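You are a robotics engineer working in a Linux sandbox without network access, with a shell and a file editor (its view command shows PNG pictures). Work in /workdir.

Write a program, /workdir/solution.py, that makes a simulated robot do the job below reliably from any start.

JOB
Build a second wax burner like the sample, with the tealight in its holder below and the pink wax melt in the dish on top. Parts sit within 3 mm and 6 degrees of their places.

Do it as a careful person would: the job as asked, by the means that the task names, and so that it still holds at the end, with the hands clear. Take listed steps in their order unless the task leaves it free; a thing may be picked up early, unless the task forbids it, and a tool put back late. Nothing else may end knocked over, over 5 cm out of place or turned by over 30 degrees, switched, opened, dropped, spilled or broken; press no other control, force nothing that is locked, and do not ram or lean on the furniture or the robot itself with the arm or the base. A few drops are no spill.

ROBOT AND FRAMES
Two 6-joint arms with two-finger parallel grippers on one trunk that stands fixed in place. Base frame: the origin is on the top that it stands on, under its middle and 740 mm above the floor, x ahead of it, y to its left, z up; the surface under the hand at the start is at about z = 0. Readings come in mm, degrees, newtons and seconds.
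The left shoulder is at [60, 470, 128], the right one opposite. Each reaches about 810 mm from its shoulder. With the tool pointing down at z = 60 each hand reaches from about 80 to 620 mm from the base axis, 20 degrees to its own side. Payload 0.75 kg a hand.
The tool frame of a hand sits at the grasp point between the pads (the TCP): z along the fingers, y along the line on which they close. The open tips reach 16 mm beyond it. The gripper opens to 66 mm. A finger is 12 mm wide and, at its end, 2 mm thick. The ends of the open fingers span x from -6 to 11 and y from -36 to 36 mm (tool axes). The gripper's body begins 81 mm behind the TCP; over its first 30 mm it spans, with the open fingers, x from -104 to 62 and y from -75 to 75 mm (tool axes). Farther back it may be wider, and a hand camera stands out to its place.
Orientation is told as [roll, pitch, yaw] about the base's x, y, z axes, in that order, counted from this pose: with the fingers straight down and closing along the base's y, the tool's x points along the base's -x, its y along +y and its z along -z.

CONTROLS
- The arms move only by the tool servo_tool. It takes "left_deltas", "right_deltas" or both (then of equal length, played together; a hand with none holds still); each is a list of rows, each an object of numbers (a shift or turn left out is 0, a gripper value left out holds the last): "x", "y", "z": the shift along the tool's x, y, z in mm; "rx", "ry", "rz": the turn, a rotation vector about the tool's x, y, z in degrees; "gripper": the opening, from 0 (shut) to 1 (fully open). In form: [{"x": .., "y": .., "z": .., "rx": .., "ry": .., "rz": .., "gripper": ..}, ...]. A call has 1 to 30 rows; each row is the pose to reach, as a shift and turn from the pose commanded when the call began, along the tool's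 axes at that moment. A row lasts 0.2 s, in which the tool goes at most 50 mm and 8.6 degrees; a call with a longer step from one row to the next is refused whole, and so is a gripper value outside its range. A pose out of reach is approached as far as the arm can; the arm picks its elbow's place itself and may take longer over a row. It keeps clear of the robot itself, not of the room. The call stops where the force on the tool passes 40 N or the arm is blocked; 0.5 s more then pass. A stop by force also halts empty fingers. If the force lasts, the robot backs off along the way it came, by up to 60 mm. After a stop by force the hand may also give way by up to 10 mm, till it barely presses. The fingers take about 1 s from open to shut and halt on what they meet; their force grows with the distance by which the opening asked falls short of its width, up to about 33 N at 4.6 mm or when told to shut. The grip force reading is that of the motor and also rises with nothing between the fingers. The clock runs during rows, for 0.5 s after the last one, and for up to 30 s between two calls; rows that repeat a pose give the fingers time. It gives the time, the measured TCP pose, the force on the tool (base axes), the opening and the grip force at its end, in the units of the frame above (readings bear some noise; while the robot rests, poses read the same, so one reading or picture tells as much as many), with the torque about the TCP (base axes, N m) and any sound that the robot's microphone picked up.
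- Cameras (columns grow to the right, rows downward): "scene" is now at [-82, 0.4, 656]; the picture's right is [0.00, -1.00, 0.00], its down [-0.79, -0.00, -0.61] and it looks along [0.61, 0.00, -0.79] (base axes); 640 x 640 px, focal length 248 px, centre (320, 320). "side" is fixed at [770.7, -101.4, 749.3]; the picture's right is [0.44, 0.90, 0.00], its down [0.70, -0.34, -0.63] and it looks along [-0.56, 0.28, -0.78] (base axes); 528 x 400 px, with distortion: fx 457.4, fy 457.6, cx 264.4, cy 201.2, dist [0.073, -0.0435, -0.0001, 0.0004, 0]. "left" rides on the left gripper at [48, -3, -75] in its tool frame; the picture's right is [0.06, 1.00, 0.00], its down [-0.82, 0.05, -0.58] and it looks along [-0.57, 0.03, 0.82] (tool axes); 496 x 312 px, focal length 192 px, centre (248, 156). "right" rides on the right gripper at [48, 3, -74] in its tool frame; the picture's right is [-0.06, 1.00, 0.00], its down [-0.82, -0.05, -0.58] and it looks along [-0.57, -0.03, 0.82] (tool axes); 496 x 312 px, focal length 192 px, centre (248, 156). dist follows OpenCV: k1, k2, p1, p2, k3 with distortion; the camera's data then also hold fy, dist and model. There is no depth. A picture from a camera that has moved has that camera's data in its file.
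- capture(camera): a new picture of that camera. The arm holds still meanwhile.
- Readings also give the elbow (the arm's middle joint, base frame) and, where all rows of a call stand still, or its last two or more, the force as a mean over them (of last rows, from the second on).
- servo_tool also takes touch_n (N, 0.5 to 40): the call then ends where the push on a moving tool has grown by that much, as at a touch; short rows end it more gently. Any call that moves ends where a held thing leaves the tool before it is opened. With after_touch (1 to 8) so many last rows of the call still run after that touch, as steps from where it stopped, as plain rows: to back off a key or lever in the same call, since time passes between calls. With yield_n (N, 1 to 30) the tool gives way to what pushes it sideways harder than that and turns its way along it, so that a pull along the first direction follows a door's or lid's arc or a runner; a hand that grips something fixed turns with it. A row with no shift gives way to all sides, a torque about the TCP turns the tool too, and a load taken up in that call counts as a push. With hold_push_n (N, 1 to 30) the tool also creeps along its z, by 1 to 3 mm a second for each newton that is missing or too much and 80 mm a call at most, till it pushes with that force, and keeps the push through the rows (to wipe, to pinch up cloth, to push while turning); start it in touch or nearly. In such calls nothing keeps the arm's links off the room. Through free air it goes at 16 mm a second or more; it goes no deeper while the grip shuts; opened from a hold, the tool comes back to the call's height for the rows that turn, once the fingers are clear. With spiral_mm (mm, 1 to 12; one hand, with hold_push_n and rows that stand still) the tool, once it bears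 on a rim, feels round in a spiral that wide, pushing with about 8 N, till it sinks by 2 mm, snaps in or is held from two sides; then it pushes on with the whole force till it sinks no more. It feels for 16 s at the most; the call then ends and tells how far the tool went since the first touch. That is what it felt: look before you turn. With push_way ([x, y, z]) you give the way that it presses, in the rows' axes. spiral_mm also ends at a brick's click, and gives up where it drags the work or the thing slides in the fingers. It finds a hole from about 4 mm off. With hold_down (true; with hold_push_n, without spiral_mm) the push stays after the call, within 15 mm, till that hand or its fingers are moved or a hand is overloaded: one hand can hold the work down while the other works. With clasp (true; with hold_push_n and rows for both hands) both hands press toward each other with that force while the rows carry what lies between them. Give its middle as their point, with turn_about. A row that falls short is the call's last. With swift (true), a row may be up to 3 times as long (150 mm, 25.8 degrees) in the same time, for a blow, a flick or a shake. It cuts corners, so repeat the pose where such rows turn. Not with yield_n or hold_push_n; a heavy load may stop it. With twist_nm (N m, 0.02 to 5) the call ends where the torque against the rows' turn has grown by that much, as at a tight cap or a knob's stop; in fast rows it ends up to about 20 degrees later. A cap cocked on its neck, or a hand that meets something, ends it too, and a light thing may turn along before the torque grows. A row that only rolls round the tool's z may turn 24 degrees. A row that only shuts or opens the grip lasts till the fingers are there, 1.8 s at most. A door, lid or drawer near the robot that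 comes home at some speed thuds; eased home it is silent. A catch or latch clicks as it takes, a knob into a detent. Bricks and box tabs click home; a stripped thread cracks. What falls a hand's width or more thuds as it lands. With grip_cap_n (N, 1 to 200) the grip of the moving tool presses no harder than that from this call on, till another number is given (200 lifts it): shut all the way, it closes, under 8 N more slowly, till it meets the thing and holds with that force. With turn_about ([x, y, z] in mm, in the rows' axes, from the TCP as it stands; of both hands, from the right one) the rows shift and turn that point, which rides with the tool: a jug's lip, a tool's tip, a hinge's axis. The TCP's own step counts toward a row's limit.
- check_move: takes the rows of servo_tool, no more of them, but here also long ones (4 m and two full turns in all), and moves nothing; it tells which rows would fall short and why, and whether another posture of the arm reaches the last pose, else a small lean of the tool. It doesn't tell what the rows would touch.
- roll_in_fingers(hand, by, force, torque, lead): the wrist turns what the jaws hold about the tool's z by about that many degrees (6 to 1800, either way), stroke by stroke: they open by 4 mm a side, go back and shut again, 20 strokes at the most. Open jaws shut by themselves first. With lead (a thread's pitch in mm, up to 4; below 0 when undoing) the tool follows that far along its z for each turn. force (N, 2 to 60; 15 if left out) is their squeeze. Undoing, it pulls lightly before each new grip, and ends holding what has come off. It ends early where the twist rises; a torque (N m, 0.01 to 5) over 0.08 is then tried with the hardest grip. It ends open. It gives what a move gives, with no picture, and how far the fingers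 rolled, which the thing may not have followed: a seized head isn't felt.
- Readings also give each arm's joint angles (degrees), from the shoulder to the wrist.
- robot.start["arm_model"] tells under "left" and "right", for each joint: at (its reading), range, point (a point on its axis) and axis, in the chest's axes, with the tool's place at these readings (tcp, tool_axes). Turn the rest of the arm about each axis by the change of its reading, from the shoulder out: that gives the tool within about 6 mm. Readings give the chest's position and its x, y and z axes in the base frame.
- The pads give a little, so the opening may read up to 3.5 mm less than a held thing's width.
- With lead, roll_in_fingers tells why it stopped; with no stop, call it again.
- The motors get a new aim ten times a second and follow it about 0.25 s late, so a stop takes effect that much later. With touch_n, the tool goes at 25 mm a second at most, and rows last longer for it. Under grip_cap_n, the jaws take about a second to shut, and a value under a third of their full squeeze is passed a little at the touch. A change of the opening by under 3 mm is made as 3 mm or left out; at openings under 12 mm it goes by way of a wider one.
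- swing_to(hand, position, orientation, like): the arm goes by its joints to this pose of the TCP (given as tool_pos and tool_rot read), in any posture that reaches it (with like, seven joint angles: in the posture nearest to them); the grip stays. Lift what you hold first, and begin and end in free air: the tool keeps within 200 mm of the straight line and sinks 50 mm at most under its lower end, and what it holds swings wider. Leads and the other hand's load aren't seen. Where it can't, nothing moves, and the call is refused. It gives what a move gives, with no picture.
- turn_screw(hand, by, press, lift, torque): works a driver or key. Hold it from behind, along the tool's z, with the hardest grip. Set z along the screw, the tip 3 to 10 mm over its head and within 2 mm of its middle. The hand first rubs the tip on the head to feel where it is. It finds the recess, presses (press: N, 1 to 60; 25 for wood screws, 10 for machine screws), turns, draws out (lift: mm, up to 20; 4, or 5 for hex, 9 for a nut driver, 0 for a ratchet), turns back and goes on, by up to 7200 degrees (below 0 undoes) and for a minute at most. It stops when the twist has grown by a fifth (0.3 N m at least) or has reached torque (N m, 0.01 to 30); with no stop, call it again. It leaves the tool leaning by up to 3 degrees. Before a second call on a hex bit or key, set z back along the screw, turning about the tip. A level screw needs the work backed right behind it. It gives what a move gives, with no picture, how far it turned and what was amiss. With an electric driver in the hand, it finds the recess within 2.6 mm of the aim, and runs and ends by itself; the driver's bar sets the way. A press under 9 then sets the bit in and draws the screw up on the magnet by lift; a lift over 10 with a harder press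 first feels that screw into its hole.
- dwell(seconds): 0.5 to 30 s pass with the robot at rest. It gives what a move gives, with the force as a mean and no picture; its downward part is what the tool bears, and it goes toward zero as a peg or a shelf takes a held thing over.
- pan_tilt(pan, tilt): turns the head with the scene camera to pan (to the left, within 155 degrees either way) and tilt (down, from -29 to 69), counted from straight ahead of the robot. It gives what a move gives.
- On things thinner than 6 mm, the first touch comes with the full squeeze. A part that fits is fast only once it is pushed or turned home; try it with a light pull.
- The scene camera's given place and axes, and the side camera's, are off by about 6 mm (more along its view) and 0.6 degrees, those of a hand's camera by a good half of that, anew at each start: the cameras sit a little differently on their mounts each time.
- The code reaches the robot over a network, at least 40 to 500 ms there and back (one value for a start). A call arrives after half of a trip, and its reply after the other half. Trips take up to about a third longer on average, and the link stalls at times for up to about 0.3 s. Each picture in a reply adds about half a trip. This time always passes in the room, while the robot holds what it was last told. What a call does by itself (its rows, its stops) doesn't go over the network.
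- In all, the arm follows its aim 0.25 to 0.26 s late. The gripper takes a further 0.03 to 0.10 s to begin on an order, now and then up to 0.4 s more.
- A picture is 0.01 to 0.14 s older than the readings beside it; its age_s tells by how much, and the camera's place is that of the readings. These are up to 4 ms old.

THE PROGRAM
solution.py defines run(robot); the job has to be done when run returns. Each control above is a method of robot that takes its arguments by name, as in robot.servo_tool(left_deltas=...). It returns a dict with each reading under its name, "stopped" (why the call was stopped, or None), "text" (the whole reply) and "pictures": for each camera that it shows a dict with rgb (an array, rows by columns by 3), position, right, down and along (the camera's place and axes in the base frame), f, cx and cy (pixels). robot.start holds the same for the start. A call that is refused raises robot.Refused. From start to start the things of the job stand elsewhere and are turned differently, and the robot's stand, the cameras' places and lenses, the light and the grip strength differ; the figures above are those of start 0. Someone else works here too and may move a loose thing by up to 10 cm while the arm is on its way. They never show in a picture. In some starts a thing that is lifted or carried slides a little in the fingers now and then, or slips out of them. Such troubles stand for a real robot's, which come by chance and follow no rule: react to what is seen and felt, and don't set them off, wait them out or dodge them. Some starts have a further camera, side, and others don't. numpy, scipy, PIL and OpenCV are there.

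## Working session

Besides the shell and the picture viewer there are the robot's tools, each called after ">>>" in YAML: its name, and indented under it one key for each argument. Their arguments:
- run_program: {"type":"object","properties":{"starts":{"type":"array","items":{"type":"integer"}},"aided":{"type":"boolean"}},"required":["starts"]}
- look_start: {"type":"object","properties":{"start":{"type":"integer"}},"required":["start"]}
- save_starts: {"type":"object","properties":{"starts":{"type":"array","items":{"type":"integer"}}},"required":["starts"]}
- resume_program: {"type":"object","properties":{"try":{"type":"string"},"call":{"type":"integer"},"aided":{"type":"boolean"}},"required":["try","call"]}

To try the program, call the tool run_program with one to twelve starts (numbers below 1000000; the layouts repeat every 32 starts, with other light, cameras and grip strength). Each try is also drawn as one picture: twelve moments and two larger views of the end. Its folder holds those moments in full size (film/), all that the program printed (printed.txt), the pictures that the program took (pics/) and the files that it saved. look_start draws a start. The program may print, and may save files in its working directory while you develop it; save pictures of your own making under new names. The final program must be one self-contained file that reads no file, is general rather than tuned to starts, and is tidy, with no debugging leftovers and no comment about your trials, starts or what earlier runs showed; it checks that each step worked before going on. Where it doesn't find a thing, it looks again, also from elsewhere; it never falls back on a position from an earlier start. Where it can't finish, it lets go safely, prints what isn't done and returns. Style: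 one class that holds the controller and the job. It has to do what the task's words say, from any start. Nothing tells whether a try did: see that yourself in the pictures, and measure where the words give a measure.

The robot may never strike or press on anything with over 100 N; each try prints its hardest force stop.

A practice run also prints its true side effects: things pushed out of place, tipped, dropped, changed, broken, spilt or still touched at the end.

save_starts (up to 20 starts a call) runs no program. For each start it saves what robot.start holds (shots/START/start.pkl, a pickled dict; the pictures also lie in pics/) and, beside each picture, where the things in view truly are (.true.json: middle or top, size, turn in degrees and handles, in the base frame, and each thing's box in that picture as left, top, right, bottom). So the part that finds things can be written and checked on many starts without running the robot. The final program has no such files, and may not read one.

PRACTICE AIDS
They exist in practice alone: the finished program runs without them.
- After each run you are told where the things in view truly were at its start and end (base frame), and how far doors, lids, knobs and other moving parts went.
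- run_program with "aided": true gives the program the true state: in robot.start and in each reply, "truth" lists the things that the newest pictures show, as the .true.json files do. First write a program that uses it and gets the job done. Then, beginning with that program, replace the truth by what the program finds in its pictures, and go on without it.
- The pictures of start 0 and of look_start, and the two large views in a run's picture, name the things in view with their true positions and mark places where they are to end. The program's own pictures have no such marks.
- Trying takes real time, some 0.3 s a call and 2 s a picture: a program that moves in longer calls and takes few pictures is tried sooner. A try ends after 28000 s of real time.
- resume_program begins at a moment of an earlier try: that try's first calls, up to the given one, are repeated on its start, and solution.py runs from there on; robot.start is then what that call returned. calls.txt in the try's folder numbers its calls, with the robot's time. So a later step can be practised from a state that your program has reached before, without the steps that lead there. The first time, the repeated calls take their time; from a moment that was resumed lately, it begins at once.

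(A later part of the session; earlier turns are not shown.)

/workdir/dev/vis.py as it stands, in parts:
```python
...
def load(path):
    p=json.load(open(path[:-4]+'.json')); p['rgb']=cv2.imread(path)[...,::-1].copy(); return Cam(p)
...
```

```bash
cd /workdir && sed -n 1,380p src/d_job.py
```

```text
# ---------------------------------------------------------------- the job

AT_REST = np.array([0.8, 0.8, 0.2, 0.15, 0.15, 0.6])
ROUGH = np.array([5, 5, 1, 0.3, 0.3, 3])
LEANING = np.array([2, 2, 1.5, 3, 3, 0.1])
UPRIGHT = np.array([0.5, 0.5, 0.3, 0.7, 0.7, 0.1])
LET_GO = np.array([2, 2, 2, 3, 3, 2])
IN_HAND = np.array([1.5, 1, 1.5, 1.5, 3, 1])


class BurnerBuilder:
    """Controls both arms and builds the burner part by part."""

    def __init__(self, robot):
        self.robot = robot
        self.arms = [make_arm(name, robot.start) for name in ('left', 'right')]
        self.room = np.eye(4)
        self.take_readings(robot.start)
        for arm in self.arms:
            camera = camera_pose(robot.start['pictures'][arm.name])
            arm.told_mount = inverse(chain(arm, arm.joints)[0]) @ camera
        self.base = thing('base', BASE, frame(BASE_AT), AT_REST)
        self.fixed = [thing('board', BOARD, frame()), thing('rack', RACK, frame(RACK_AT))]
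        sample = [(BASE, (0, 0, 0)), (RING, (0, 0, 96)), (DISH, (0, 0, 96)), (MELT, (0, 0, 100))]
        sample += [(HOLDER, (0, 0, 14)), (TEALIGHT, (0, 0, 18))]
        sample += [(LEG, (*hole, 5)) for hole in HOLES]
        self.sample = [thing('sample', form, frame(np.add(SAMPLE_AT, at))) for form, at in sample]

        holder = self.part('holder', HOLDER, self.base, (0, 0, 14), depth=4, pad=11.5, span=48)
        tealight = self.part('tealight', TEALIGHT, holder, (0, 0, 4), depth=14, pad=12.5, span=38,
                             squeeze=15, fall=6)
        legs = [self.part(f'leg {index + 1}', LEG, self.base, (*hole, 5), depth=13, pad=62, span=13,
                          pose=frame(at), spread=UPRIGHT)
                for index, (hole, at) in enumerate(zip(HOLES, LEGS_AT[::-1]))]
        ring = self.part('ring', RING, self.base, (0, 0, 96), depth=12, pad=2, span=28.7,
                         pose=frame(RING_AT))
        dish = self.part('dish', DISH, ring, (0, 0, 0), depth=10, pad=17.5, span=58)
        melt = self.part('melt', MELT, dish, (0, 0, 4), depth=22, pad=14.5, span=38,
                         squeeze=6, fall=9)
        self.parts = [holder, tealight, *legs, ring, dish, melt]

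    @staticmethod
    def part(name, form, host, seat, depth, pad, span, squeeze=200, fall=0, pose=None,
             spread=AT_REST):
        """A part that goes depth deep into its seat on host. The pads take it at height pad,
        where it is span wide, with squeeze; fall is the last bit, where they have no room."""
        part = thing(name, form, pose, spread)
        vars(part).update(host=host, seat=frame(seat), depth=depth, pad=pad, span=span,
                          squeeze=squeeze, fall=fall, sighted=pose is not None, done=False)
        return part

    # ------------------------------------------------------------ moving

    def take_readings(self, reply):
        for arm in self.arms:
            pose = frame(reply[arm.name + '_tool_pos'])
            angles = reply[arm.name + '_tool_rot']
            pose[:3, :3] = Rotation.from_euler('xyz', angles, degrees=True).as_matrix()
            self.note_pose(arm, pose @ DOWN, np.array(reply[arm.name + '_joint angles'])[JOINTS])
            arm.width = reply[arm.name + '_width']

    def note_pose(self, arm, pose, coarse):
        """Takes the joint angles from the tool's pose, which reads finer than they do."""
        fine = solve(arm, self.room @ pose, coarse, as_read=True)
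        arm.joints = coarse if fine is None or np.abs(fine - coarse).max() > 2 else fine

    def send(self, arm, orders, width=None, **options):
        """Plays joint orders as tool rows. Returns why the robot stopped early, or None."""
        for first in range(0, len(orders), 30):
            origin = inverse(chain(arm, arm.order)[0])
            rows = []
            for order in orders[first:first + 30]:
                step = gap(np.eye(4), origin @ chain(arm, order)[0])
                rows.append(dict(zip(('x', 'y', 'z', 'rx', 'ry', 'rz'), step.tolist())))
                if width is not None:
                    rows[-1]['gripper'] = float(np.clip(width / OPEN, 0, 1))
            reply = self.robot.servo_tool(**{arm.name + '_deltas': rows}, **options)
            self.take_readings(reply)
            arm.order = order
            if reply['stopped']:
                arm.order = arm.joints + arm.slack[:, 0]
                arm.slack_doubt[:, 0, 0] += 1
                return reply['stopped']
        return None

    def follow(self, arm, path, width=None, free=True):
        """Moves through joint angles, ordering each joint beyond its aim by the lag that
        friction gives it. After a move through free air that lag is learned anew, and it is
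        taken back out of the order so that the joints do not creep on."""
        start, last, order = arm.joints, arm.joints, arm.order
        heading, orders = np.zeros(6), []
        for joints in path:
            moving = np.abs(joints - last) > 0.05
            heading = np.where(moving, np.sign(joints - last), heading)
            last = np.where(moving, joints, last)
            aim = joints + arm.slack[:, 0] + arm.slack[:, 1] * heading
            stride = gap(chain(arm, order)[0], chain(arm, aim)[0])
            pieces = int(max(length(stride[:3]) / 46, length(stride[3:]) / 8)) + 1
            orders += list(np.linspace(order, aim, pieces + 1)[1:])
            order = aim
        arm.parked = False
        stopped = self.send(arm, [*orders, order, order - free * arm.slack[:, 1] * heading], width)
        if stopped:
            raise RuntimeError(f'the {arm.name} arm was stopped: {stopped}')
        for index in np.flatnonzero(heading * free):
            doubt, probe = arm.slack_doubt[index], np.array([1, heading[index]])
            doubt[0, 0] += 0.03 ** 2 + (0.004 * np.abs(arm.joints - start).sum()) ** 2
            gain = doubt @ probe / (probe @ doubt @ probe + SCATTER[index] ** 2)
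            arm.slack[index] += gain * (order[index] - arm.joints[index] - probe @ arm.slack[index])
            doubt -= np.outer(gain, probe @ doubt)

    def line(self, arm, target, stride=12, width=None, free=True):
        """Moves the tool straight to target, stride mm a row, and ends gently."""
        start = tool_at(arm)
        step = gap(start, target)
        rows = int(max(length(step[:3]) / stride, length(step[3:]) / 4)) + 1
        path = [arm.joints]
        for share in np.r_[np.arange(1, rows), rows - 0.3, rows] / rows:
            path.append(solve(arm, nudge(start, step * share), path[-1]))
            if path[-1] is None:
                raise RuntimeError(f'the {arm.name} arm does not reach')
        self.follow(arm, path[1:], width, free)

    def settle(self, arm, target, tolerance, point=PAD, tries=3):
        """Goes to target and corrects till this point of the tool is near enough."""
        for _ in range(tries):
            self.line(arm, target)
            miss = carry(tool_at(arm), point) - carry(target, point)
            if length(miss * [1, 1, 0.5]) < tolerance:
                break

    def grip(self, arm, width, squeeze=200):
        """Sets the opening while the arm holds still."""
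        self.send(arm, [arm.order] * (5 if width < 1 else 2), width, grip_cap_n=squeeze)

    def obstacles(self, without=()):
        clouds = [FURNITURE, carry(self.room, HEAD_POST)]
        clouds += [ARM_FOOT + shoulder_of(arm) * [1, 1, 0] for arm in self.arms]
        for body in [self.base, *self.sample, *self.parts]:
            if body.pose is not None and not body.held and not any(body is b for b in without):
                clouds.append(carry(body.pose, skin(body.shape.tubes)))
        return np.vstack(clouds)

    @staticmethod
    def room_round(arm, tool, cloud):
        """Least distance from the hand and its load to the cloud and the ground."""
        corners = hand_corners(tool, arm.width)
        least = hand_clearance(tool, arm.width, cloud)
        if arm.load is not None:
            form, pose = arm.load.shape, tool @ arm.load.pose
            points = carry(inverse(pose), cloud)
            sides = [length(points[:, :2]) - form.radius, -points[:, 2], points[:, 2] - form.height]
            least = min(least, np.max(sides, 0).min())
            corners = np.vstack([corners, carry(pose, spokes(8) * form.radius)])
        return min(least, (corners[:, 2] - ground_under(corners)).min())

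    @staticmethod
    def lifted(arm, joints, height):
        """The posture raised to height, drawn toward the shoulder as far as that needs."""
        tool = tool_at(arm, joints)
        if tool[2, 3] >= height:
            return joints
        inward = unit((shoulder_of(arm) - tool[:3, 3]) * [1, 1, 0])
        for pull in range(0, 160, 20):
            found = solve(arm, frame(inward * pull + UP * (height - tool[2, 3])) @ tool, joints)
            if found is not None and found[2] > 26:
                return found
        return joints

    @staticmethod
    def sweep(arm, stations):
        """Joint angles along the stations, spaced for brisk rows with soft starts and ends."""
        times = [0.0]
        for start, end in zip(stations, stations[1:]):
            poses = [chain(arm, joints)[0] for joints in np.linspace(start, end, 5)]
            steps = np.array([gap(a, b) for a, b in zip(poses, poses[1:])])
            rows = np.maximum(length(steps[:, :3]) / 22, length(steps[:, 3:]) / 4.8).sum()
            times.append(times[-1] + rows + 1e-6)
        share = np.linspace(0, 1, int(times[-1]) + 3)[1:]
        eased = times[-1] * share ** 2 * (3 - 2 * share)
        return np.array([np.interp(eased, times, joint) for joint in np.transpose(stations)]).T

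    def travel(self, arm, target, width=None):
        """Goes to target by the lowest way that keeps clear of everything."""
        for other in self.arms:
            if other is not arm and not other.parked:
                self.park(other)
        self.pass_over(arm, target, width)

    def pass_over(self, arm, target, width=None):
        goal = solve(arm, target)
        if goal is None:
            raise RuntimeError(f'the {arm.name} arm does not reach')
        cloud = self.obstacles()
        ends = [self.room_round(arm, tool, cloud) for tool in (tool_at(arm), target)]
        best = None
        for height in (0, 90, 115, 140, 165, 190, 215, 240, 270):
            path = self.sweep(arm, [arm.joints, self.lifted(arm, arm.joints, height),
                                    self.lifted(arm, goal, height), goal])
            spare = 99
            for joints in path:
                tool = tool_at(arm, joints)
                wanted = min(25, *(room - 3 + 0.15 * length((tool - end)[:2, 3])
                                   for room, end in zip(ends, (tool_at(arm), target))))
                spare = min(spare, self.room_round(arm, tool, cloud) - wanted)
            if best is None or spare > best[0]:
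                best = spare, path
            if spare >= 0:
                break
        self.follow(arm, best[1], width)

    def park(self, arm):
        """Takes a hand out to its own side, clear of the work and of the head's view."""
        shoulder = carry(inverse(self.room), shoulder_of(arm))
        self.pass_over(arm, self.room @ frame((shoulder[0] + 270, shoulder[1], 260)) @ DOWN)
        arm.parked = True

    # ------------------------------------------------------------ seeing

    def picture(self, camera):
        return self.robot.capture(camera=camera)['pictures'][camera]

    def scenery(self, arm=None):
        """The bodies whose edges are fitted, and those that only hide things."""
        known = [part for part in self.parts if part.pose is not None
                 and (not part.held or arm is not None and part is arm.load)]
        return ([*self.fixed, *self.sample[:4], self.base, *(p for p in known if p.sighted)],
                [*self.sample[4:], *(p for p in known if not p.sighted)])

    def survey(self):
        """Finds the board with the head camera and makes its frame the working frame."""
        for arm in self.arms:
            tool = tool_at(arm)
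            self.follow(arm, self.sweep(arm, [arm.joints, self.lifted(arm, arm.joints, 260)]), OPEN)
            self.park(arm)
        for pan in (None, 0, 30, -30):
            if pan is not None:
                self.robot.pan_tilt(pan=pan, tilt=55)
            picture = self.picture('scene')
            fits = []
            for board in board_guesses(make_view(picture, camera_pose(picture), np.eye(4), None)):
                view = self.head_view(picture, inverse(board))
                fits.append((view.hits, view.hits / max(view.samples, 1), board, view))
            hits, share, board, view = max(fits, key=lambda found: found[0], default=(0,) * 4)
            if hits > 200 and share > 0.5:
                self.room = inverse(board)
                for arm in self.arms:
                    arm.root = self.room @ arm.root
                for part in sorted(self.parts, key=lambda part: -part.shape.radius):
                    if part.pose is None:
                        self.search(view, part)
                return
        raise RuntimeError('the kit board was not found')

    def head_view(self, picture, room):
        doubt = np.diag(np.square([12, 12, 10, 0.8, 0.8, 1.2]))
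        view = make_view(picture, room @ camera_pose(picture), np.eye(4), doubt)
        return fit(view, *self.scenery())[0]

    def calibrate(self, arm):
        """Finds where the hand's camera sits from the outline of the fingers in its pictures."""
        doubt = np.diag(np.square([3.5, 2, 4.5, 0.25, 0.25, 0.25]))
        mount = arm.told_mount
        for width in (30, OPEN):
            self.grip(arm, width)
            view, (hand,) = fit(make_view(self.picture(arm.name), mount, np.eye(4), doubt),
                                [thing('fingers', fingers(arm.width), np.eye(4))])
            if hand.match > 0.7:
                mount, doubt = view.tool, view.doubt + np.diag([0.1, 0.1, 0.1, 0, 0, 0])
        arm.mount = mount

    def introduce(self, arm):
        """Before an arm's first task: learns its camera's place and its readings' error
        from above the base, where many edges show."""
        outward = (self.base.pose[:3, 3] - shoulder_of(arm)) * [1, 1, 0]
        yaw = np.degrees(np.arctan2(outward[1], outward[0]))
        spot = shoulder_of(arm) * [1, 1, 0] + unit(outward) * min(length(outward), 440) + UP * 190
        self.travel(arm, frame(spot, (0, 0, yaw)) @ DOWN, OPEN)
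        self.calibrate(arm)
        self.look(arm)

    def look(self, arm):
        """Takes a picture with the hand and corrects the hand's pose and the parts' by it."""
        picture = self.picture(arm.name)
        self.note_pose(arm, camera_pose(picture) @ inverse(arm.told_mount), arm.joints)
        read, jacobian = chain(arm, arm.joints)
        since = gap(chain(arm, arm.seen_at)[0], read)
        way, turn = length(since[:3]), length(since[3:])
        drift = np.r_[[0.04 + 0.002 * way + 0.006 * turn] * 6, [0.35 + 0.012 * way] * 3, [0] * 3]
        arm.error_doubt = arm.error_doubt + np.diag(drift ** 2)
        arm.seen_at = arm.joints
        mapping = error_map(read, jacobian)
        doubt = mapping @ arm.error_doubt @ mapping.T
        bodies, screens = self.scenery(arm)
        start = make_view(picture, tool_at(arm), arm.mount, doubt, arm.width)
        view, fitted = fit(start, bodies, screens)
        if view.hits < 0.7 * view.samples:
            for breadth in (0.3, 2.5):
                other = fit(start, bodies, screens, breadth)
                if other[0].hits > view.hits:
                    view, fitted = other
        if view.hits > max(25, 0.3 * view.samples):
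            gain = arm.error_doubt @ mapping.T @ np.linalg.inv(doubt)
            arm.error = arm.error + gain @ (gap(read, view.tool) - mapping @ arm.error)
            arm.error_doubt = arm.error_doubt - gain @ (doubt - view.doubt) @ gain.T
        view.tool = tool_at(arm)
        for body, found in zip(bodies, fitted):
            body.match, body.seen = found.match, found.seen
            if body.spread is not None and found.seen >= 20 and found.match > 0.55:
                body.pose = found.pose
        return view

    def resting_poses(self, view, part, point):
        """Ways in which a part could lie whose top shows at point: flat, or over the board's edge."""
        form, eye = part.shape, eye_of(view)
        foot = form.tubes[0][1]

        def on_ray(height):
            return eye + (point - eye) * (height - eye[2]) / (point[2] - eye[2])

        beyond, outward = board_edge(point)
        for level, possible in ((0, beyond > foot - 12), (BOARD_TOP, beyond < 10)):
            if possible:
                yield frame(on_ray(level + form.height) - UP * form.height), ROUGH
        if -12 < beyond < foot + 10 and view.width is not None:
            for lean in np.radians([13, 21, 29]):
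                axis = UP * np.cos(lean) + outward * np.sin(lean)
                top = on_ray(foot * np.sin(lean) + form.height * axis[2])
                yield aligned(frame(top - axis * form.height), axis), ROUGH + LEANING

    def search(self, view, part):
        """Looks for a part anywhere in a view. Returns whether it was found."""
        others = [body for body in sum(self.scenery(), []) if body is not part]
        best, best_score = None, 0.5 if view.width is None else 0.62
        steady = copy(view)
        steady.doubt = np.zeros((6, 6))
        for point in blobs(view, part.shape, 5):
            for pose, spread in self.resting_poses(view, part, point):
                found = fit(steady, [thing(part.name, part.shape, pose, spread)], others)[1][0]
                if any(self.overlap(found, other) for other in others):
                    continue
                score = (0.65 * found.match * min(1, found.seen / (0.55 * len(part.shape.edges)))
                         + 0.35 * colour_share(view, found, others) - 0.03 * (spread is not ROUGH))
                if score > best_score:
                    best, best_score = found, score
        if best is not None:
            part.pose, part.sighted = best.pose, view.width is not None
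            part.spread = 2 * AT_REST if best.spread is ROUGH else LEANING
            part.match, part.seen = best.match, best.seen
        return best is not None

    @staticmethod
    def overlap(body, other):
        """Whether a body lies within the outline of another one that stands on the ground."""
        apart = length((body.pose - other.pose)[:2, 3])
        return other.shape.radius > 0 and apart < body.shape.radius + other.shape.radius - 8

    def find(self, part):
        """Looks for a missing part with the head, then with the hands from many places."""
        for arm in self.arms:
            if not arm.parked:
                self.park(arm)
        if self.search(self.head_view(self.picture('scene'), self.room), part):
            return
        raise RuntimeError(f'the {part.name} was not found')

    # ------------------------------------------------------------ planning

    @staticmethod
    def holds(part):
        """Ways to hold a part: a cost, and the tool's pose in the part's frame."""
        for lean in (0, 12, -12, 22, -22, 32):
            tool = frame(turn=(0, -lean, 0)) @ DOWN @ frame(-PAD)
            if part.shape is RING:
                wall = frame(turn=(0, 0, 30)) @ frame((RING.radius - part.span / 2, 0, part.pad))
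                for side in (90, -90):
                    yield 2 * abs(lean), wall @ frame(turn=(0, 0, side)) @ tool
            else:
                yield 0.6 * abs(lean), raised(tool, part.pad)
```

```bash
cd /workdir && sed -n 381,900p src/d_job.py
```

```text
    @staticmethod
    def opening(part):
        return min(OPEN, part.span + 20)

    def best_turn(self, arm, part, pose, hold, width, cloud, rise):
        """The cheapest tool pose for a hold on a part at pose, over the turns that make no
        difference to the part. The hand must be able to come to it and to rise from it."""
        outward = unit((pose[:3, 3] - shoulder_of(arm)) * [1, 1, 0])
        turns = range(0, 360, 120 if part.shape is RING else 15)
        tools = [pose @ frame(turn=(0, 0, turn)) @ hold for turn in turns]
        best = np.inf, None
        for tool in sorted(tools, key=lambda tool: tool[:3, 0] @ outward):
            if 0.07 * angle_between(-tool[:3, 0] * [1, 1, 0], outward) > best[0]:
                break
            corners = hand_corners(tool, width)
            ground = (corners[:, 2] - ground_under(corners, 2)).min()
            near = cloud[cloud[:, 2] > corners[:, 2].min() - 2]
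            ways = [tool, backed(tool, 20), backed(tool, 45), raised(tool, rise)]
            room = min(hand_clearance(way, width, near) for way in ways)
            cost = 2.5 * max(14 - room, 0) + 6 * max(5 - ground, 0) + 60 * max(0.8 + tool[2, 2], 0)
            if room > 1 and ground > 1.5 and cost < best[0]:
                joints = solve(arm, tool)
                if joints is not None:
                    cost += max(strain(arm, solve(arm, way, joints)) for way in (tool, *ways[2:]))
                    if cost < best[0]:
                        best = cost, tool
        return best

    def plan(self, part, start, goal, arms):
        """The cheapest way for one arm to take a part from start to goal, or None."""
        cloud, best = self.obstacles([part, part.host]), None
        for arm, (cost, hold) in product(arms, self.holds(part)):
            tools = []
            for pose, width in ((start, self.opening(part)), (goal, part.span + 6)):
                if pose is not None and cost < (best.cost if best else np.inf):
                    extra, tool = self.best_turn(arm, part, pose, hold, width, cloud, part.depth + 20)
                    cost += extra
                    tools.append(tool)
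            if cost < (best.cost if best else np.inf):
                best = Record(cost=cost, arm=arm, tool=tools[0], hold=hold)
        return best

    def free_spots(self, part):
        """Flat places with room all round, the nearest to the base first."""
        cloud = self.obstacles([part])
        spots = ground_grid((-340, -260), (600, 540), 20.0, 0.0).reshape(-1, 3)
        spots[:, 2] = ground_under(spots)
        for spot in spots[np.argsort(length(spots - self.base.pose[:3, 3]))]:
            near = length((cloud - spot)[:, :2]) - 0.5 * np.maximum(cloud[:, 2] - 30, 0)
            margin = np.where(cloud[:, 2] > BOARD_TOP + 1, 30, 10)
            if (near - margin).min() > part.shape.radius and self.on_table(spot):
                yield frame(spot)

    def on_table(self, spot):
        """The table is known to be there between the robot and the board's far edge."""
        return np.abs(spot[1]) < BOARD_HALF[1] or spot[1] * self.room[1, 3] > 0

    def choose(self, part):
        """A plan and its waypoint: None if one arm takes the part all the way, else a spot
        where it is put down for the next hold."""
        goal = self.seat_of(part)
        direct = self.plan(part, part.pose, goal, self.arms)
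        if (direct is not None and direct.cost < 70) or part.shape is LEG:
            return direct, None
        for _, spot in zip(range(12), self.free_spots(part)):
            first = self.plan(part, part.pose, spot, self.arms)
            second = first and self.plan(part, spot, goal, self.arms)
            if second and max(first.cost, second.cost) < (direct.cost - 20 if direct else np.inf):
                return first, spot
        return direct, None

    # ------------------------------------------------------------ handling

    @staticmethod
    def seat_of(part):
        return aligned(part.host.pose, UP) @ part.seat

    @staticmethod
    def snapped(part, pose, goal):
        """The goal, turned about its axis to be nearest to pose as far as the part allows."""
        turn = gap(goal, aligned(pose, goal[:3, 2]))[3:] @ goal[:3, 2]
        if part.shape is RING:
            turn = 120 * round(turn / 120)
        return goal @ frame(turn=(0, 0, turn))

    def misfit(self, part, pose):
        """How far a pose is off the part's seat: sideways, upward and in angle."""
        miss = gap(self.snapped(part, pose, self.seat_of(part)), pose)
        return length(miss[:2]), miss[2], length(miss[3:])

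    def confirm(self, view, part):
        """Makes sure that a part is where it was thought to be, else finds it in the view."""
        if part.sighted and part.match > 0.6 and part.seen >= 20:
            return
        if not self.search(view, part):
            part.pose, part.sighted = None, False
            raise RuntimeError(f'the {part.name} is not where it was')

    def sight(self, plan, part):
        """Has a close look at a part that only the head has seen, and at its neighbours."""
        arm = plan.arm
        ways = (backed(plan.tool, distance) for distance in (100, 80, 60, 45))
        self.travel(arm, next(way for way in ways if solve(arm, way) is not None), OPEN)
        view = self.look(arm)
        self.confirm(view, part)
        for other in self.parts:
            if other.pose is not None and not other.sighted and not other.done:
                if length((other.pose - part.pose)[:3, 3]) < 130:
                    self.search(view, other)

    def pick(self, plan, part):
        """Takes a part and lifts it clear. Returns False if it has moved meanwhile."""
        arm, planned = plan.arm, part.pose

        def aim(distance):
            turned = self.snapped(part, planned, part.pose)
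            return backed(turned @ inverse(planned) @ plan.tool, distance)

        above = part.shape.height - part.pad + 14
        self.travel(arm, aim(above + 22), self.opening(part))
        for distance in (above, 0, 0):
            self.confirm(self.look(arm), part)
            if length((part.pose - planned)[:3, 3]) > 12:
                self.line(arm, backed(tool_at(arm), 30))
                return False
            if length(gap(tool_at(arm), aim(distance))[:3]) > 1.8:
                self.settle(arm, aim(distance), 1.3)
        self.grip(arm, 0, part.squeeze)
        if not -5 < arm.width - part.span < 2.5:
            self.grip(arm, self.opening(part))
            self.line(arm, aim(above + 22))
            raise RuntimeError(f'the fingers missed the {part.name}')
        tool = tool_at(arm)
        centred = gap(tool, aim(0))[:3] @ tool[:3, 1] * tool[:3, 1]
        part.pose = inverse(tool) @ frame(-centred) @ part.pose
        part.held, part.spread, part.done, arm.load = True, IN_HAND, False, part
        self.line(arm, raised(tool, part.depth + 20), 6, free=False)
        self.check_load(arm)
        return True

    def check_load(self, arm):
        """Looks at what the hand holds, and makes sure that it is still there."""
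        part = arm.load
        view = self.look(arm)
        if arm.width < part.span - 7:
            raise RuntimeError(f'the {part.name} slipped out of the fingers')
        return view

    def put(self, arm, part, spot):
        """Brings the held part to its seat (or to spot), sets it down and lets go."""
        def goal():
            return self.seat_of(part) if spot is None else spot

        def aim(height):
            turned = self.snapped(part, tool_at(arm) @ part.pose, goal())
            return raised(turned, height) @ inverse(part.pose)

        def offset():
            return (tool_at(arm) @ part.pose - goal())[:3, 3]

        depth, fall = (part.depth, part.fall) if spot is None else (2, 0)
        cloud = self.obstacles([part.host])
        _, tool = self.best_turn(arm, part, raised(goal(), fall), inverse(part.pose), part.span + 6,
                                 cloud, depth + 15 - fall)
        if tool is None:
            raise RuntimeError(f'the {part.name} cannot be brought to its place')
        self.travel(arm, raised(tool, depth + 15 - fall))
        self.check_load(arm)
        for _ in range(6):
            for _ in range(3):
                self.settle(arm, aim(depth + 4), 1.0, part.pose[:3, 3])
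                self.check_load(arm)
                if length(offset()[:2]) < 1.1:
                    break
            self.line(arm, aim(fall if fall else -3), 3, free=False)
            self.check_load(arm)
            if offset()[2] < fall + 2:
                break
            self.line(arm, raised(tool_at(arm), depth + 6 - offset()[2]), 5, free=False)
        self.release(arm, part, self.snapped(part, tool_at(arm) @ part.pose, goal()))

    def release(self, arm, part, expected):
        """Opens the fingers, draws back and looks at how the part has come to lie."""
        self.grip(arm, min(OPEN, part.span + (4 if part.fall else 8)))
        part.pose, part.held, part.spread, arm.load = expected, False, LET_GO, None
        tool = tool_at(arm)
        self.line(arm, raised(tool, 10), 5, free=False)
        self.line(arm, backed(raised(tool, 10), part.shape.height - part.pad + 25), width=OPEN)
        self.confirm(self.look(arm), part)

    def install(self, part):
        """Moves a part till a picture shows it in its seat."""
        for _ in range(4):
            try:
                if part.pose is None:
                    self.find(part)
                plan, spot = self.choose(part)
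                if plan is None:
                    raise RuntimeError(f'no hand can take the {part.name}')
                if plan.arm.mount is None:
                    self.introduce(plan.arm)
                    plan, spot = self.choose(part)
                if not part.sighted:
                    self.sight(plan, part)
                elif self.pick(plan, part):
                    self.put(plan.arm, part, spot)
                    aside, above, askew = self.misfit(part, part.pose)
                    if aside < 2.2 and abs(above) < 2 and askew < 4:
                        part.done, part.spread = True, AT_REST
                        return
            except RuntimeError as trouble:
                print(f'{part.name}: {trouble}')
                if any(arm.load for arm in self.arms):
                    raise
        raise RuntimeError(f'the {part.name} could not be seated')

    def run(self):
        try:
            self.survey()
            for part in self.parts:
                self.install(part)
                print(f'The {part.name} is in place.')
        except (RuntimeError, self.robot.Refused) as trouble:
            print(f'Stopped: {trouble}')
        for arm in self.arms:
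            self.park(arm)
        missing = [part.name for part in self.parts if not part.done]
        print('Not done: ' + ', '.join(missing) if missing else 'The burner is built.')


def run(robot):
    BurnerBuilder(robot).run()
```

```bash
cd /workdir && cat build.sh dev/harness.py dev/show.py dev/ed.py dev/s.sh dev/m.py dev/lib.py dev/truth.py dev/v2.py; ls; ls tries 2>/dev/null
```

```text
#!/bin/bash
cd /workdir
cat src/a_shapes.py src/b_vision.py src/c_arm.py src/d_job.py > dev/main.py
if [ "$1" = final ]; then cp dev/main.py solution.py; else cat dev/main.py dev/show.py dev/harness.py $1 > solution.py; fi
python3 -m py_compile solution.py && wc -l solution.py

import pickle, time, traceback, sys
np.set_printoptions(precision=1,suppress=True,linewidth=220)
def _p6(T):
    z=T[:3,2]; return f'{T[:3,3]} ax({np.degrees(np.arcsin(z[0])):.1f},{np.degrees(np.arcsin(z[1])):.1f}) yaw {np.degrees(np.arctan2(T[1,0],T[0,0])):.1f}'
class _Rob:
    def __init__(s,r): s.r=r; s.start=r.start; s.Refused=r.Refused; s.n=0; s.last=None; s.log=[]
    def __getattr__(s,k):
        def f(**a):
            o=getattr(s.r,k)(**a); s.n+=1
            if k!='capture': s.last=o
            if o.get('stopped') or 'heard' in o.get('text','') or 'sound' in o.get('text',''): print('   !!',s.n,o.get('stopped'),o['text'][:300].replace('\n',' | '))
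            s.log.append((k,a,{x:y for x,y in o.items() if x!='pictures'}))
            return o
        return f
class Dev(BurnerBuilder):
    def __init__(s,robot):
        s.dump=[]; super().__init__(_Rob(robot))
    def picture(s,c):
        s.pic=super().picture(c); return s.pic
    def look(s,arm):
        t0=tool_at(arm); before=[copy(b) for b in s.scenery(arm)[0]]
        v=super().look(arm); B,S=s.scenery(arm)
        who=sys._getframe(1).f_code.co_name
        e=gap(chain(arm,arm.joints)[0],v.tool)
        print(f'  [{s.robot.n}] look {arm.name} {who} tool {v.tool[:3,3]} w {arm.width} corr {gap(t0,v.tool)} err {e} hits {v.hits}/{v.samples}', ' '.join(f'{b.name}:{b.match:.2f}/{b.seen}' for b in B if b.seen>15 and b.name not in('sample','board','rack')))
        c=getattr(s,'cur',None)
        if c is not None and c.pose is not None and c.host.pose is not None and not c.host.held:
            P=pose_in(v,c); print(f'        {c.name}', 'held '+_p6(DOWN@c.pose) if c.held else '', 'at',_p6(P),'seat miss',gap(s.snapped(c,P,s.seat_of(c)),P))
        im=overlay(v,B,S); cv2.putText(im,f'{s.robot.n} {who}',(4,610),0,.8,(0,255,255),2); cv2.imwrite(f'L{s.robot.n:03d}.jpg',im,[1,88])
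        w=copy(v); w.rgb=s.pic['rgb']; w.tints=None; w.masked=None
        s.dump.append((s.robot.n,arm.name,who,w,t0,[(b.name,b.pose,b.spread,b.held) for b in before],[(b.name,b.pose,b.spread,b.held) for b in B]))
        return v
    def search(s,v,p):
        r=super().search(v,p); print('  search',p.name,r,_p6(p.pose) if r else '',f'{p.match:.2f}/{p.seen}'); return r
    def survey(s):
        super().survey(); print('kit',_p6(inverse(s.room)))
    def calibrate(s,arm):
        super().calibrate(arm); print('  mount',arm.name,arm.mount[:3,3])
    def choose(s,p):
        t=time.time(); r=super().choose(p); pl=r[0]
        print(f'  plan {p.name}',pl and f'{pl.arm.name} cost {pl.cost:.0f} q {solve(pl.arm,pl.tool)} lean {angle_between(pl.hold[:3,2],-UP):.0f}','spot',None if r[1] is None else r[1][:3,3],f'{time.time()-t:.1f}s'); return r
    def install(s,p):
        s.cur=p; print('==',p.name,s.robot.n,s.robot.last['time'])
        try: super().install(p)
        except RuntimeError as e:
            print('FAILED',p.name,e)
            if any(a.load for a in s.arms) or not CONTINUE: raise
    def follow(s,arm,path,*a,**k):
        try: super().follow(arm,path,*a,**k)
        finally:
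            if VERBOSE: print(f'  [{s.robot.n}] {sys._getframe(1).f_code.co_name}<{sys._getframe(2).f_code.co_name} n={len(path)} miss',gap(tool_at(arm,path[-1]),tool_at(arm)),'F',np.array(s.robot.last[arm.name+'_ft_force']))
    def grip(s,arm,w,*a,**k):
        super().grip(arm,w,*a,**k); print(f'  [{s.robot.n}] grip {w} -> {arm.width} force',s.robot.last[arm.name+'_grip_force'])
VERBOSE=True; CONTINUE=True
def run(robot):
    d=Dev(robot); t=time.process_time()
    try: d.run()
    except Exception: print(traceback.format_exc())
    print('calls',d.robot.n,'time',d.robot.last['time'],'cpu',round(time.process_time()-t))
    pickle.dump((d.dump,d.robot.log,d.room),open('dump.pkl','wb'))
def overlay(view, bodies, screens=(), sc=2):
    im=cv2.resize(np.clip(view.rgb,0,255).astype(np.uint8)[...,::-1],None,fx=sc,fy=sc,interpolation=cv2.INTER_CUBIC)
    rows,owners=visible_edges(view,bodies,screens)
    if len(rows):
        px,n,_=edge_motion(view,bodies,rows,owners); off,st=edge_candidates(view,px,n,rows[:,9:12],3)
        met=(st*(np.abs(off)<1.1)).max(1)>0.1
        for u,m in zip(px,met):
            x,y=np.round((u+0.5)*sc-0.5).astype(int); im[max(y-(sc>2),0):y+1,max(x-(sc>2),0):x+1]=(0,255,0) if m else (0,0,255)
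            if sc<=2: im[y,min(x+1,im.shape[1]-1)]=(0,255,0) if m else (0,0,255)
    return im
def sub(f,*pairs):
    p='/workdir/'+f; s=open(p).read()
    for a,b in zip(pairs[::2],pairs[1::2]):
        assert s.count(a)==1,(s.count(a),a)
        s=s.replace(a,b)
    open(p,'w').write(s)
def between(f,a,b,new):
    p='/workdir/'+f; s=open(p).read(); assert s.count(a)==1,(s.count(a),a); i=s.index(a); j=s.index(b,i+1) if b else len(s)
    open(p,'w').write(s[:i]+new+s[j:])
#!/bin/bash
# short log of a run: s.sh run [from part] 
d=$(ls -d /workdir/runs/$1*|head -1)
awk -v p="$2" -v q="$3" 'p==""||$0~"^== "p{f=1} q!=""&&$0~"^== "q{f=0} f' $d/printed.txt | sed -E 's/ err \[[^]]*\]//; s/ +/ /g; s/\[ /[/g; s/ \]/]/g' | cut -c1-${W:-190}
# usage: m.py run n1 n2 ... [-c x,y,w,h] [-r] [-k cols] [-w width]  -> pics/z.png
import sys,glob,cv2; sys.path.insert(0,'/workdir')
from mont import mont
a=sys.argv[1:]; o={}
for k in ('-c','-k','-w'):
    if k in a: i=a.index(k); o[k]=a[i+1]; del a[i:i+2]
raw='-r' in a
if raw: a.remove('-r')
ims=[];lab=[]
for n in a:
    if not n.isdigit() or len(ims)==0 and 'd' not in o: o['d']=sorted(glob.glob(f'/workdir/runs/{n}*'))[0]; continue
    d=o['d']; n=int(n)
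    if raw:
        f=[x for x in glob.glob(f'{d}/pics/{n:03d}_*.png')][0]; im=cv2.resize(cv2.imread(f),None,fx=2,fy=2,interpolation=cv2.INTER_CUBIC)
    else: im=cv2.imread(f'{d}/L{n:03d}.jpg')
    if '-c' in o: x,y,w,h=[2*int(v) for v in o['-c'].split(',')]; im=im[y:y+h,x:x+w]
    ims.append(im); lab.append(n)
mont(ims,'/workdir/pics/z.png',int(o.get('-k',3)),int(o.get('-w',520)),lab)
import sys,pickle,glob,json,time; sys.path[:0]=['/workdir','/workdir/dev']
exec(open('/workdir/dev/main.py').read()+open('/workdir/dev/show.py').read())
from mont import mont
np.set_printoptions(precision=2,suppress=True,linewidth=220)
FORM=dict(board=BOARD,rack=RACK,base=BASE,holder=HOLDER,tealight=TEALIGHT,leg=LEG,ring=RING,dish=DISH,melt=MELT)
class Fake:
    Refused=KeyError
    def __init__(s,st): s.start=st
JOB=BurnerBuilder(Fake(pickle.load(open('/workdir/shots/0/start.pkl','rb'))))
def rundir(r): return sorted(glob.glob(f'/workdir/runs/{r}*'))[0]
def looks(r,after=True):
    out={}
    for n,h,who,w,t0,b0,b1 in pickle.load(open(rundir(r)+'/dump.pkl','rb'))[0]:
        v=make_view(dict(rgb=w.rgb,f=w.f,cx=w.centre[0]+.5,cy=w.centre[1]+.5),w.tool if after else t0,w.mount,np.diag(np.square([1.5,1.5,1.5,.4,.4,.4])),w.width)
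        B=[];k=0
        for name,pose,spread,held in (b1 if after else b0):
            if name=='sample': B.append(copy(JOB.sample[k])); k+=1; continue
            b=thing(name,FORM[name.split()[0]],pose,spread); b.held=held; B.append(b)
        v.who=who; v.hand=h; out[n]=(v,B)
    return out
def named(B,n): return [b for b in B if b.name==n][0]
def zoom(v,B,b,half=60,sc=5,draw=True):
    im=overlay(v,B if draw else B[:1],JOB.sample[4:],sc); c=project(v,carry(pose_in(v,b),(0,0,b.shape.height*.7)))[0]
    im=cv2.copyMakeBorder(im,*[half*sc]*4,0); x,y=(c*sc).astype(int); return im[max(y,0):max(y,0)+2*half*sc,max(x,0):max(x,0)+2*half*sc]
import json,glob,numpy as np
def truth(s):
    T={}
    for f in sorted(glob.glob(f'/workdir/shots/{s%32}/pics/*.true.json')):
        for t in json.load(open(f))['things']: T[(t['name'],tuple(t['centre']))]=t
    D={}
    for k,t in sorted(T.items()): D.setdefault(k[0].split()[-1],[]).append(t)
    return D
import sys,pickle,time; sys.path[:0]=['.','dev']
exec(open('dev/main.py').read()+open('dev/show.py').read())
from mont import mont
from truth import truth
np.set_printoptions(precision=1,suppress=True,linewidth=200)
class Fake:
    Refused=KeyError
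    def __init__(s,st): s.start=st
    def capture(s,camera): return s.start
    def pan_tilt(s,**k): pass
class B(BurnerBuilder):
    def follow(s,*a,**k): pass
    def park(s,a): pass
    def head_view(s,p,r):
        v=super().head_view(p,r); s.vs.append(v); return v
def make(s):
    st=pickle.load(open(f'shots/{s}/start.pkl','rb')); b=B(Fake(st)); b.vs=[]; return b
if __name__=='__main__':
  for s in range(32):
    b=make(s); t=time.time()
    try: b.survey()
    except RuntimeError as e: print(s,e,[(v.hits,v.samples) for v in b.vs[:4]]); continue
    T=truth(s); K=inverse(b.room); bd=(T.get('board') or T['base'])[0]; KT=frame((*bd['centre'][:2],0),(0,0,bd['yaw']))@frame((0,0 if 'board' in T else -38,0))
    out=[]
    for p in b.parts:
        if p.name in('holder','tealight','dish','melt'):
            if p.pose is None: out.append(p.name+' NONE')
            elif p.name in T: out.append(f"{p.name} {length((carry(p.pose,(0,0,p.shape.height/2))-carry(inverse(KT),T[p.name][0]['centre']))[:2]):.0f}")
    print(s,gap(KT,K)[[0,1,5]],sorted([int(v.hits) for v in b.vs])[::-1],out,round(time.time()-t,1))
__pycache__
build.sh
dev
mont.py
pics
runs
shots
solution.py
src
start0
summ.py
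```

View /workdir/start0/pics/000_scene.png

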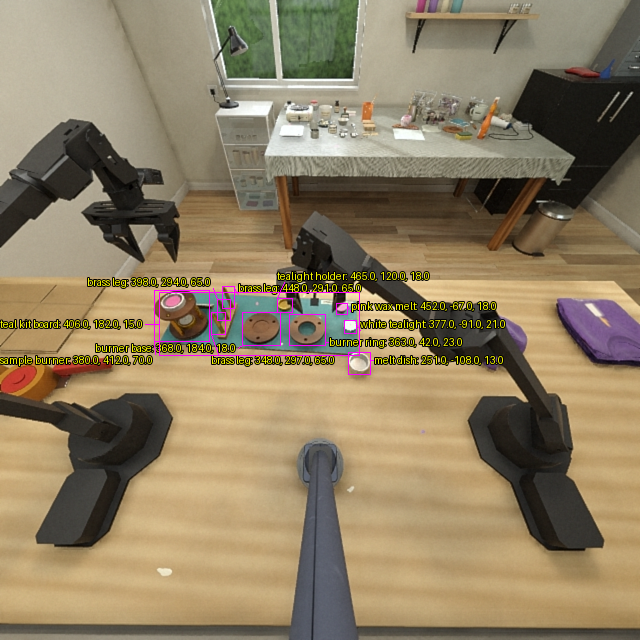

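```bash
cd /workdir && ls runs; ls runs/008*; cat mont.py; W=170 dev/s.sh 008 "leg 1" | head -40; python3 - <<'E'
import json
d=json.load(open('/workdir/shots/0/pics/000_scene.true.json'))
for t in d['things']: print(t)
E
```

```text
003_start6
004_start0
005_start0
006_start0
007_start0
008_start0
L011.jpg
L013.jpg
L015.jpg
L019.jpg
L021.jpg
L024.jpg
L026.jpg
L028.jpg
L031.jpg
L033.jpg
L037.jpg
L039.jpg
L041.jpg
L045.jpg
L049.jpg
L052.jpg
L054.jpg
L057.jpg
L059.jpg
L064.jpg
L066.jpg
L071.jpg
L074.jpg
L078.jpg
L080.jpg
L084.jpg
L086.jpg
L088.jpg
L091.jpg
L093.jpg
L097.jpg
L099.jpg
L104.jpg
L106.jpg
L111.jpg
L113.jpg
L116.jpg
L118.jpg
L126.jpg
L129.jpg
L132.jpg
L139.jpg
calls.txt
dump.pkl
film
film.png
pics
printed.txt
solution.py
import sys,cv2,numpy as np
def mont(files,out,cols=4,w=None,labels=None):
    ims=[cv2.imread(f) if isinstance(f,str) else f for f in files]
    if w: ims=[cv2.resize(i,(w,int(i.shape[0]*w/i.shape[1])),interpolation=cv2.INTER_AREA if w<i.shape[1] else cv2.INTER_CUBIC) for i in ims]
    H=max(i.shape[0] for i in ims);W=max(i.shape[1] for i in ims)
    rows=(len(ims)+cols-1)//cols
    M=np.zeros((rows*H,cols*W,3),np.uint8)
    for k,i in enumerate(ims):
        r,c=divmod(k,cols);M[r*H:r*H+i.shape[0],c*W:c*W+i.shape[1]]=i
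        if labels: cv2.putText(M,str(labels[k]),(c*W+4,r*H+16),0,0.55,(0,255,255),2)
    cv2.imwrite(out,M)
if __name__=='__main__':
    mont(sys.argv[4:],sys.argv[1],int(sys.argv[2]),int(sys.argv[3]) or None,[f.split('/')[-1][:-4] for f in sys.argv[4:]])
== leg 1 137 183.0
 plan leg 1 left cost 14 q [33.6 1.1 117. -2.2 60.6 -104.6] lean 0 spot None 0.3s
 [138] pass_over<travel n=23 miss [-1.1 0.9 2.7 -0.5 0.4 0.2] F [-1. 2.3 -0.4]
 [139] look left pick tool [104.6 72.2 167.4] w 32.8 corr [-3.9 3.8 -0.3 -0. -0.2 0.2] hits 383/465 base:1.00/91 holder:1.00/30 tealight:1.00/29 leg 1:0.56/94 leg 2:0.57/
 leg 1 at [112.1 65.3 13.9] ax(-0.4,-0.2) yaw -0.0 seat miss [113.7 -14.8 -0.8 0.2 -0.4 -0.]
Traceback (most recent call last):
 File "solution.py", line 1286, in run
 try: d.run()
 ~~~~~^^
 File "solution.py", line 1207, in run
 self.install(part)
 ~~~~~~~~~~~~^^^^^^
 File "solution.py", line 1273, in install
 try: super().install(p)
 ~~~~~~~~~~~~~~~^^^
 File "solution.py", line 1191, in install
 elif self.pick(plan, part):
 ~~~~~~~~~^^^^^^^^^^^^
 File "solution.py", line 1108, in pick
 self.confirm(self.look(arm), part)
 ~~~~~~~~~~~~^^^^^^^^^^^^^^^^^^^^^^
 File "solution.py", line 1081, in confirm
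 if not self.search(view, part):
 ~~~~~~~~~~~^^^^^^^^^^^^
 File "solution.py", line 1263, in search
 r=super().search(v,p); print(' search',p.name,r,_p6(p.pose) if r else '',f'{p.match:.2f}/{p.seen}'); return r
 File "solution.py", line 943, in search
 for point in blobs(view, part.shape, 5):
 ~~~~~^^^^^^^^^^^^^^^^^^^^^
 File "solution.py", line 434, in blobs
 colour = sample(tints(view)[form.tint], project(view, grid)[0]) * shown
 ^^^^^^^^^
AttributeError: 'types.SimpleNamespace' object has no attribute 'tint'

calls 139 time 189.0 cpu 10
{'name': 'burner base', 'centre': [368.0, 184.0, 18.0], 'size': [112.0, 112.0, 18.0], 'yaw': 86.0, 'tilt': 0, 'foot_top_z': [9.0, 27.0], 'box': [242, 312, 280, 345]}
{'name': 'brass leg', 'centre': [448.0, 291.0, 65.0], 'size': [13.0, 13.0, 103.0], 'yaw': 86.0, 'tilt': 0, 'foot_top_z': [14.0, 117.0], 'box': [222, 286, 234, 308]}
{'name': 'brass leg', 'centre': [398.0, 294.0, 65.0], 'size': [13.0, 13.0, 103.0], 'yaw': 86.0, 'tilt': 0, 'foot_top_z': [14.0, 117.0], 'box': [217, 299, 230, 320]}
{'name': 'brass leg', 'centre': [348.0, 297.0, 65.0], 'size': [13.0, 13.0, 103.0], 'yaw': 86.0, 'tilt': 0, 'foot_top_z': [14.0, 117.0], 'box': [211, 312, 225, 334]}
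{'name': 'tealight holder', 'centre': [465.0, 120.0, 18.0], 'size': [48.0, 48.0, 18.0], 'yaw': 86.0, 'tilt': 0, 'foot_top_z': [9.0, 27.0], 'box': [277, 298, 292, 312]}
{'name': 'white tealight', 'centre': [377.0, -91.0, 21.0], 'size': [38.0, 38.0, 23.0], 'yaw': 53.0, 'tilt': 0, 'foot_top_z': [9.0, 32.0], 'box': [344, 320, 356, 333]}
{'name': 'burner ring', 'centre': [363.0, 42.0, 23.0], 'size': [110.0, 110.0, 10.0], 'yaw': 86.0, 'tilt': 0, 'foot_top_z': [18.0, 28.0], 'box': [289, 314, 325, 345]}
{'name': 'melt dish', 'centre': [251.0, -108.0, 13.0], 'size': [58.0, 58.0, 26.0], 'yaw': -75.0, 'tilt': 0, 'foot_top_z': [0.0, 26.0], 'box': [348, 352, 370, 374]}
{'name': 'pink wax melt', 'centre': [452.0, -67.0, 18.0], 'size': [39.0, 39.0, 18.0], 'yaw': -41.0, 'tilt': 0, 'foot_top_z': [9.0, 27.0], 'box': [336, 303, 347, 314]}
{'name': 'sample burner', 'centre': [380.0, 412.0, 70.0], 'size': [112.0, 112.0, 122.0], 'yaw': 86.0, 'tilt': 0, 'foot_top_z': [9.0, 131.0], 'box': [154, 290, 209, 341]}
{'name': 'teal kit board', 'centre': [406.0, 182.0, 15.0], 'size': [600.0, 210.0, 29.0], 'yaw': 86.0, 'tilt': 0, 'foot_top_z': [0.0, 29.0], 'box': [159, 292, 359, 355]}
```

```bash
cd /workdir && python3 dev/m.py 008 139 132 -k 1 -w 992
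```

```text
(no output)
```

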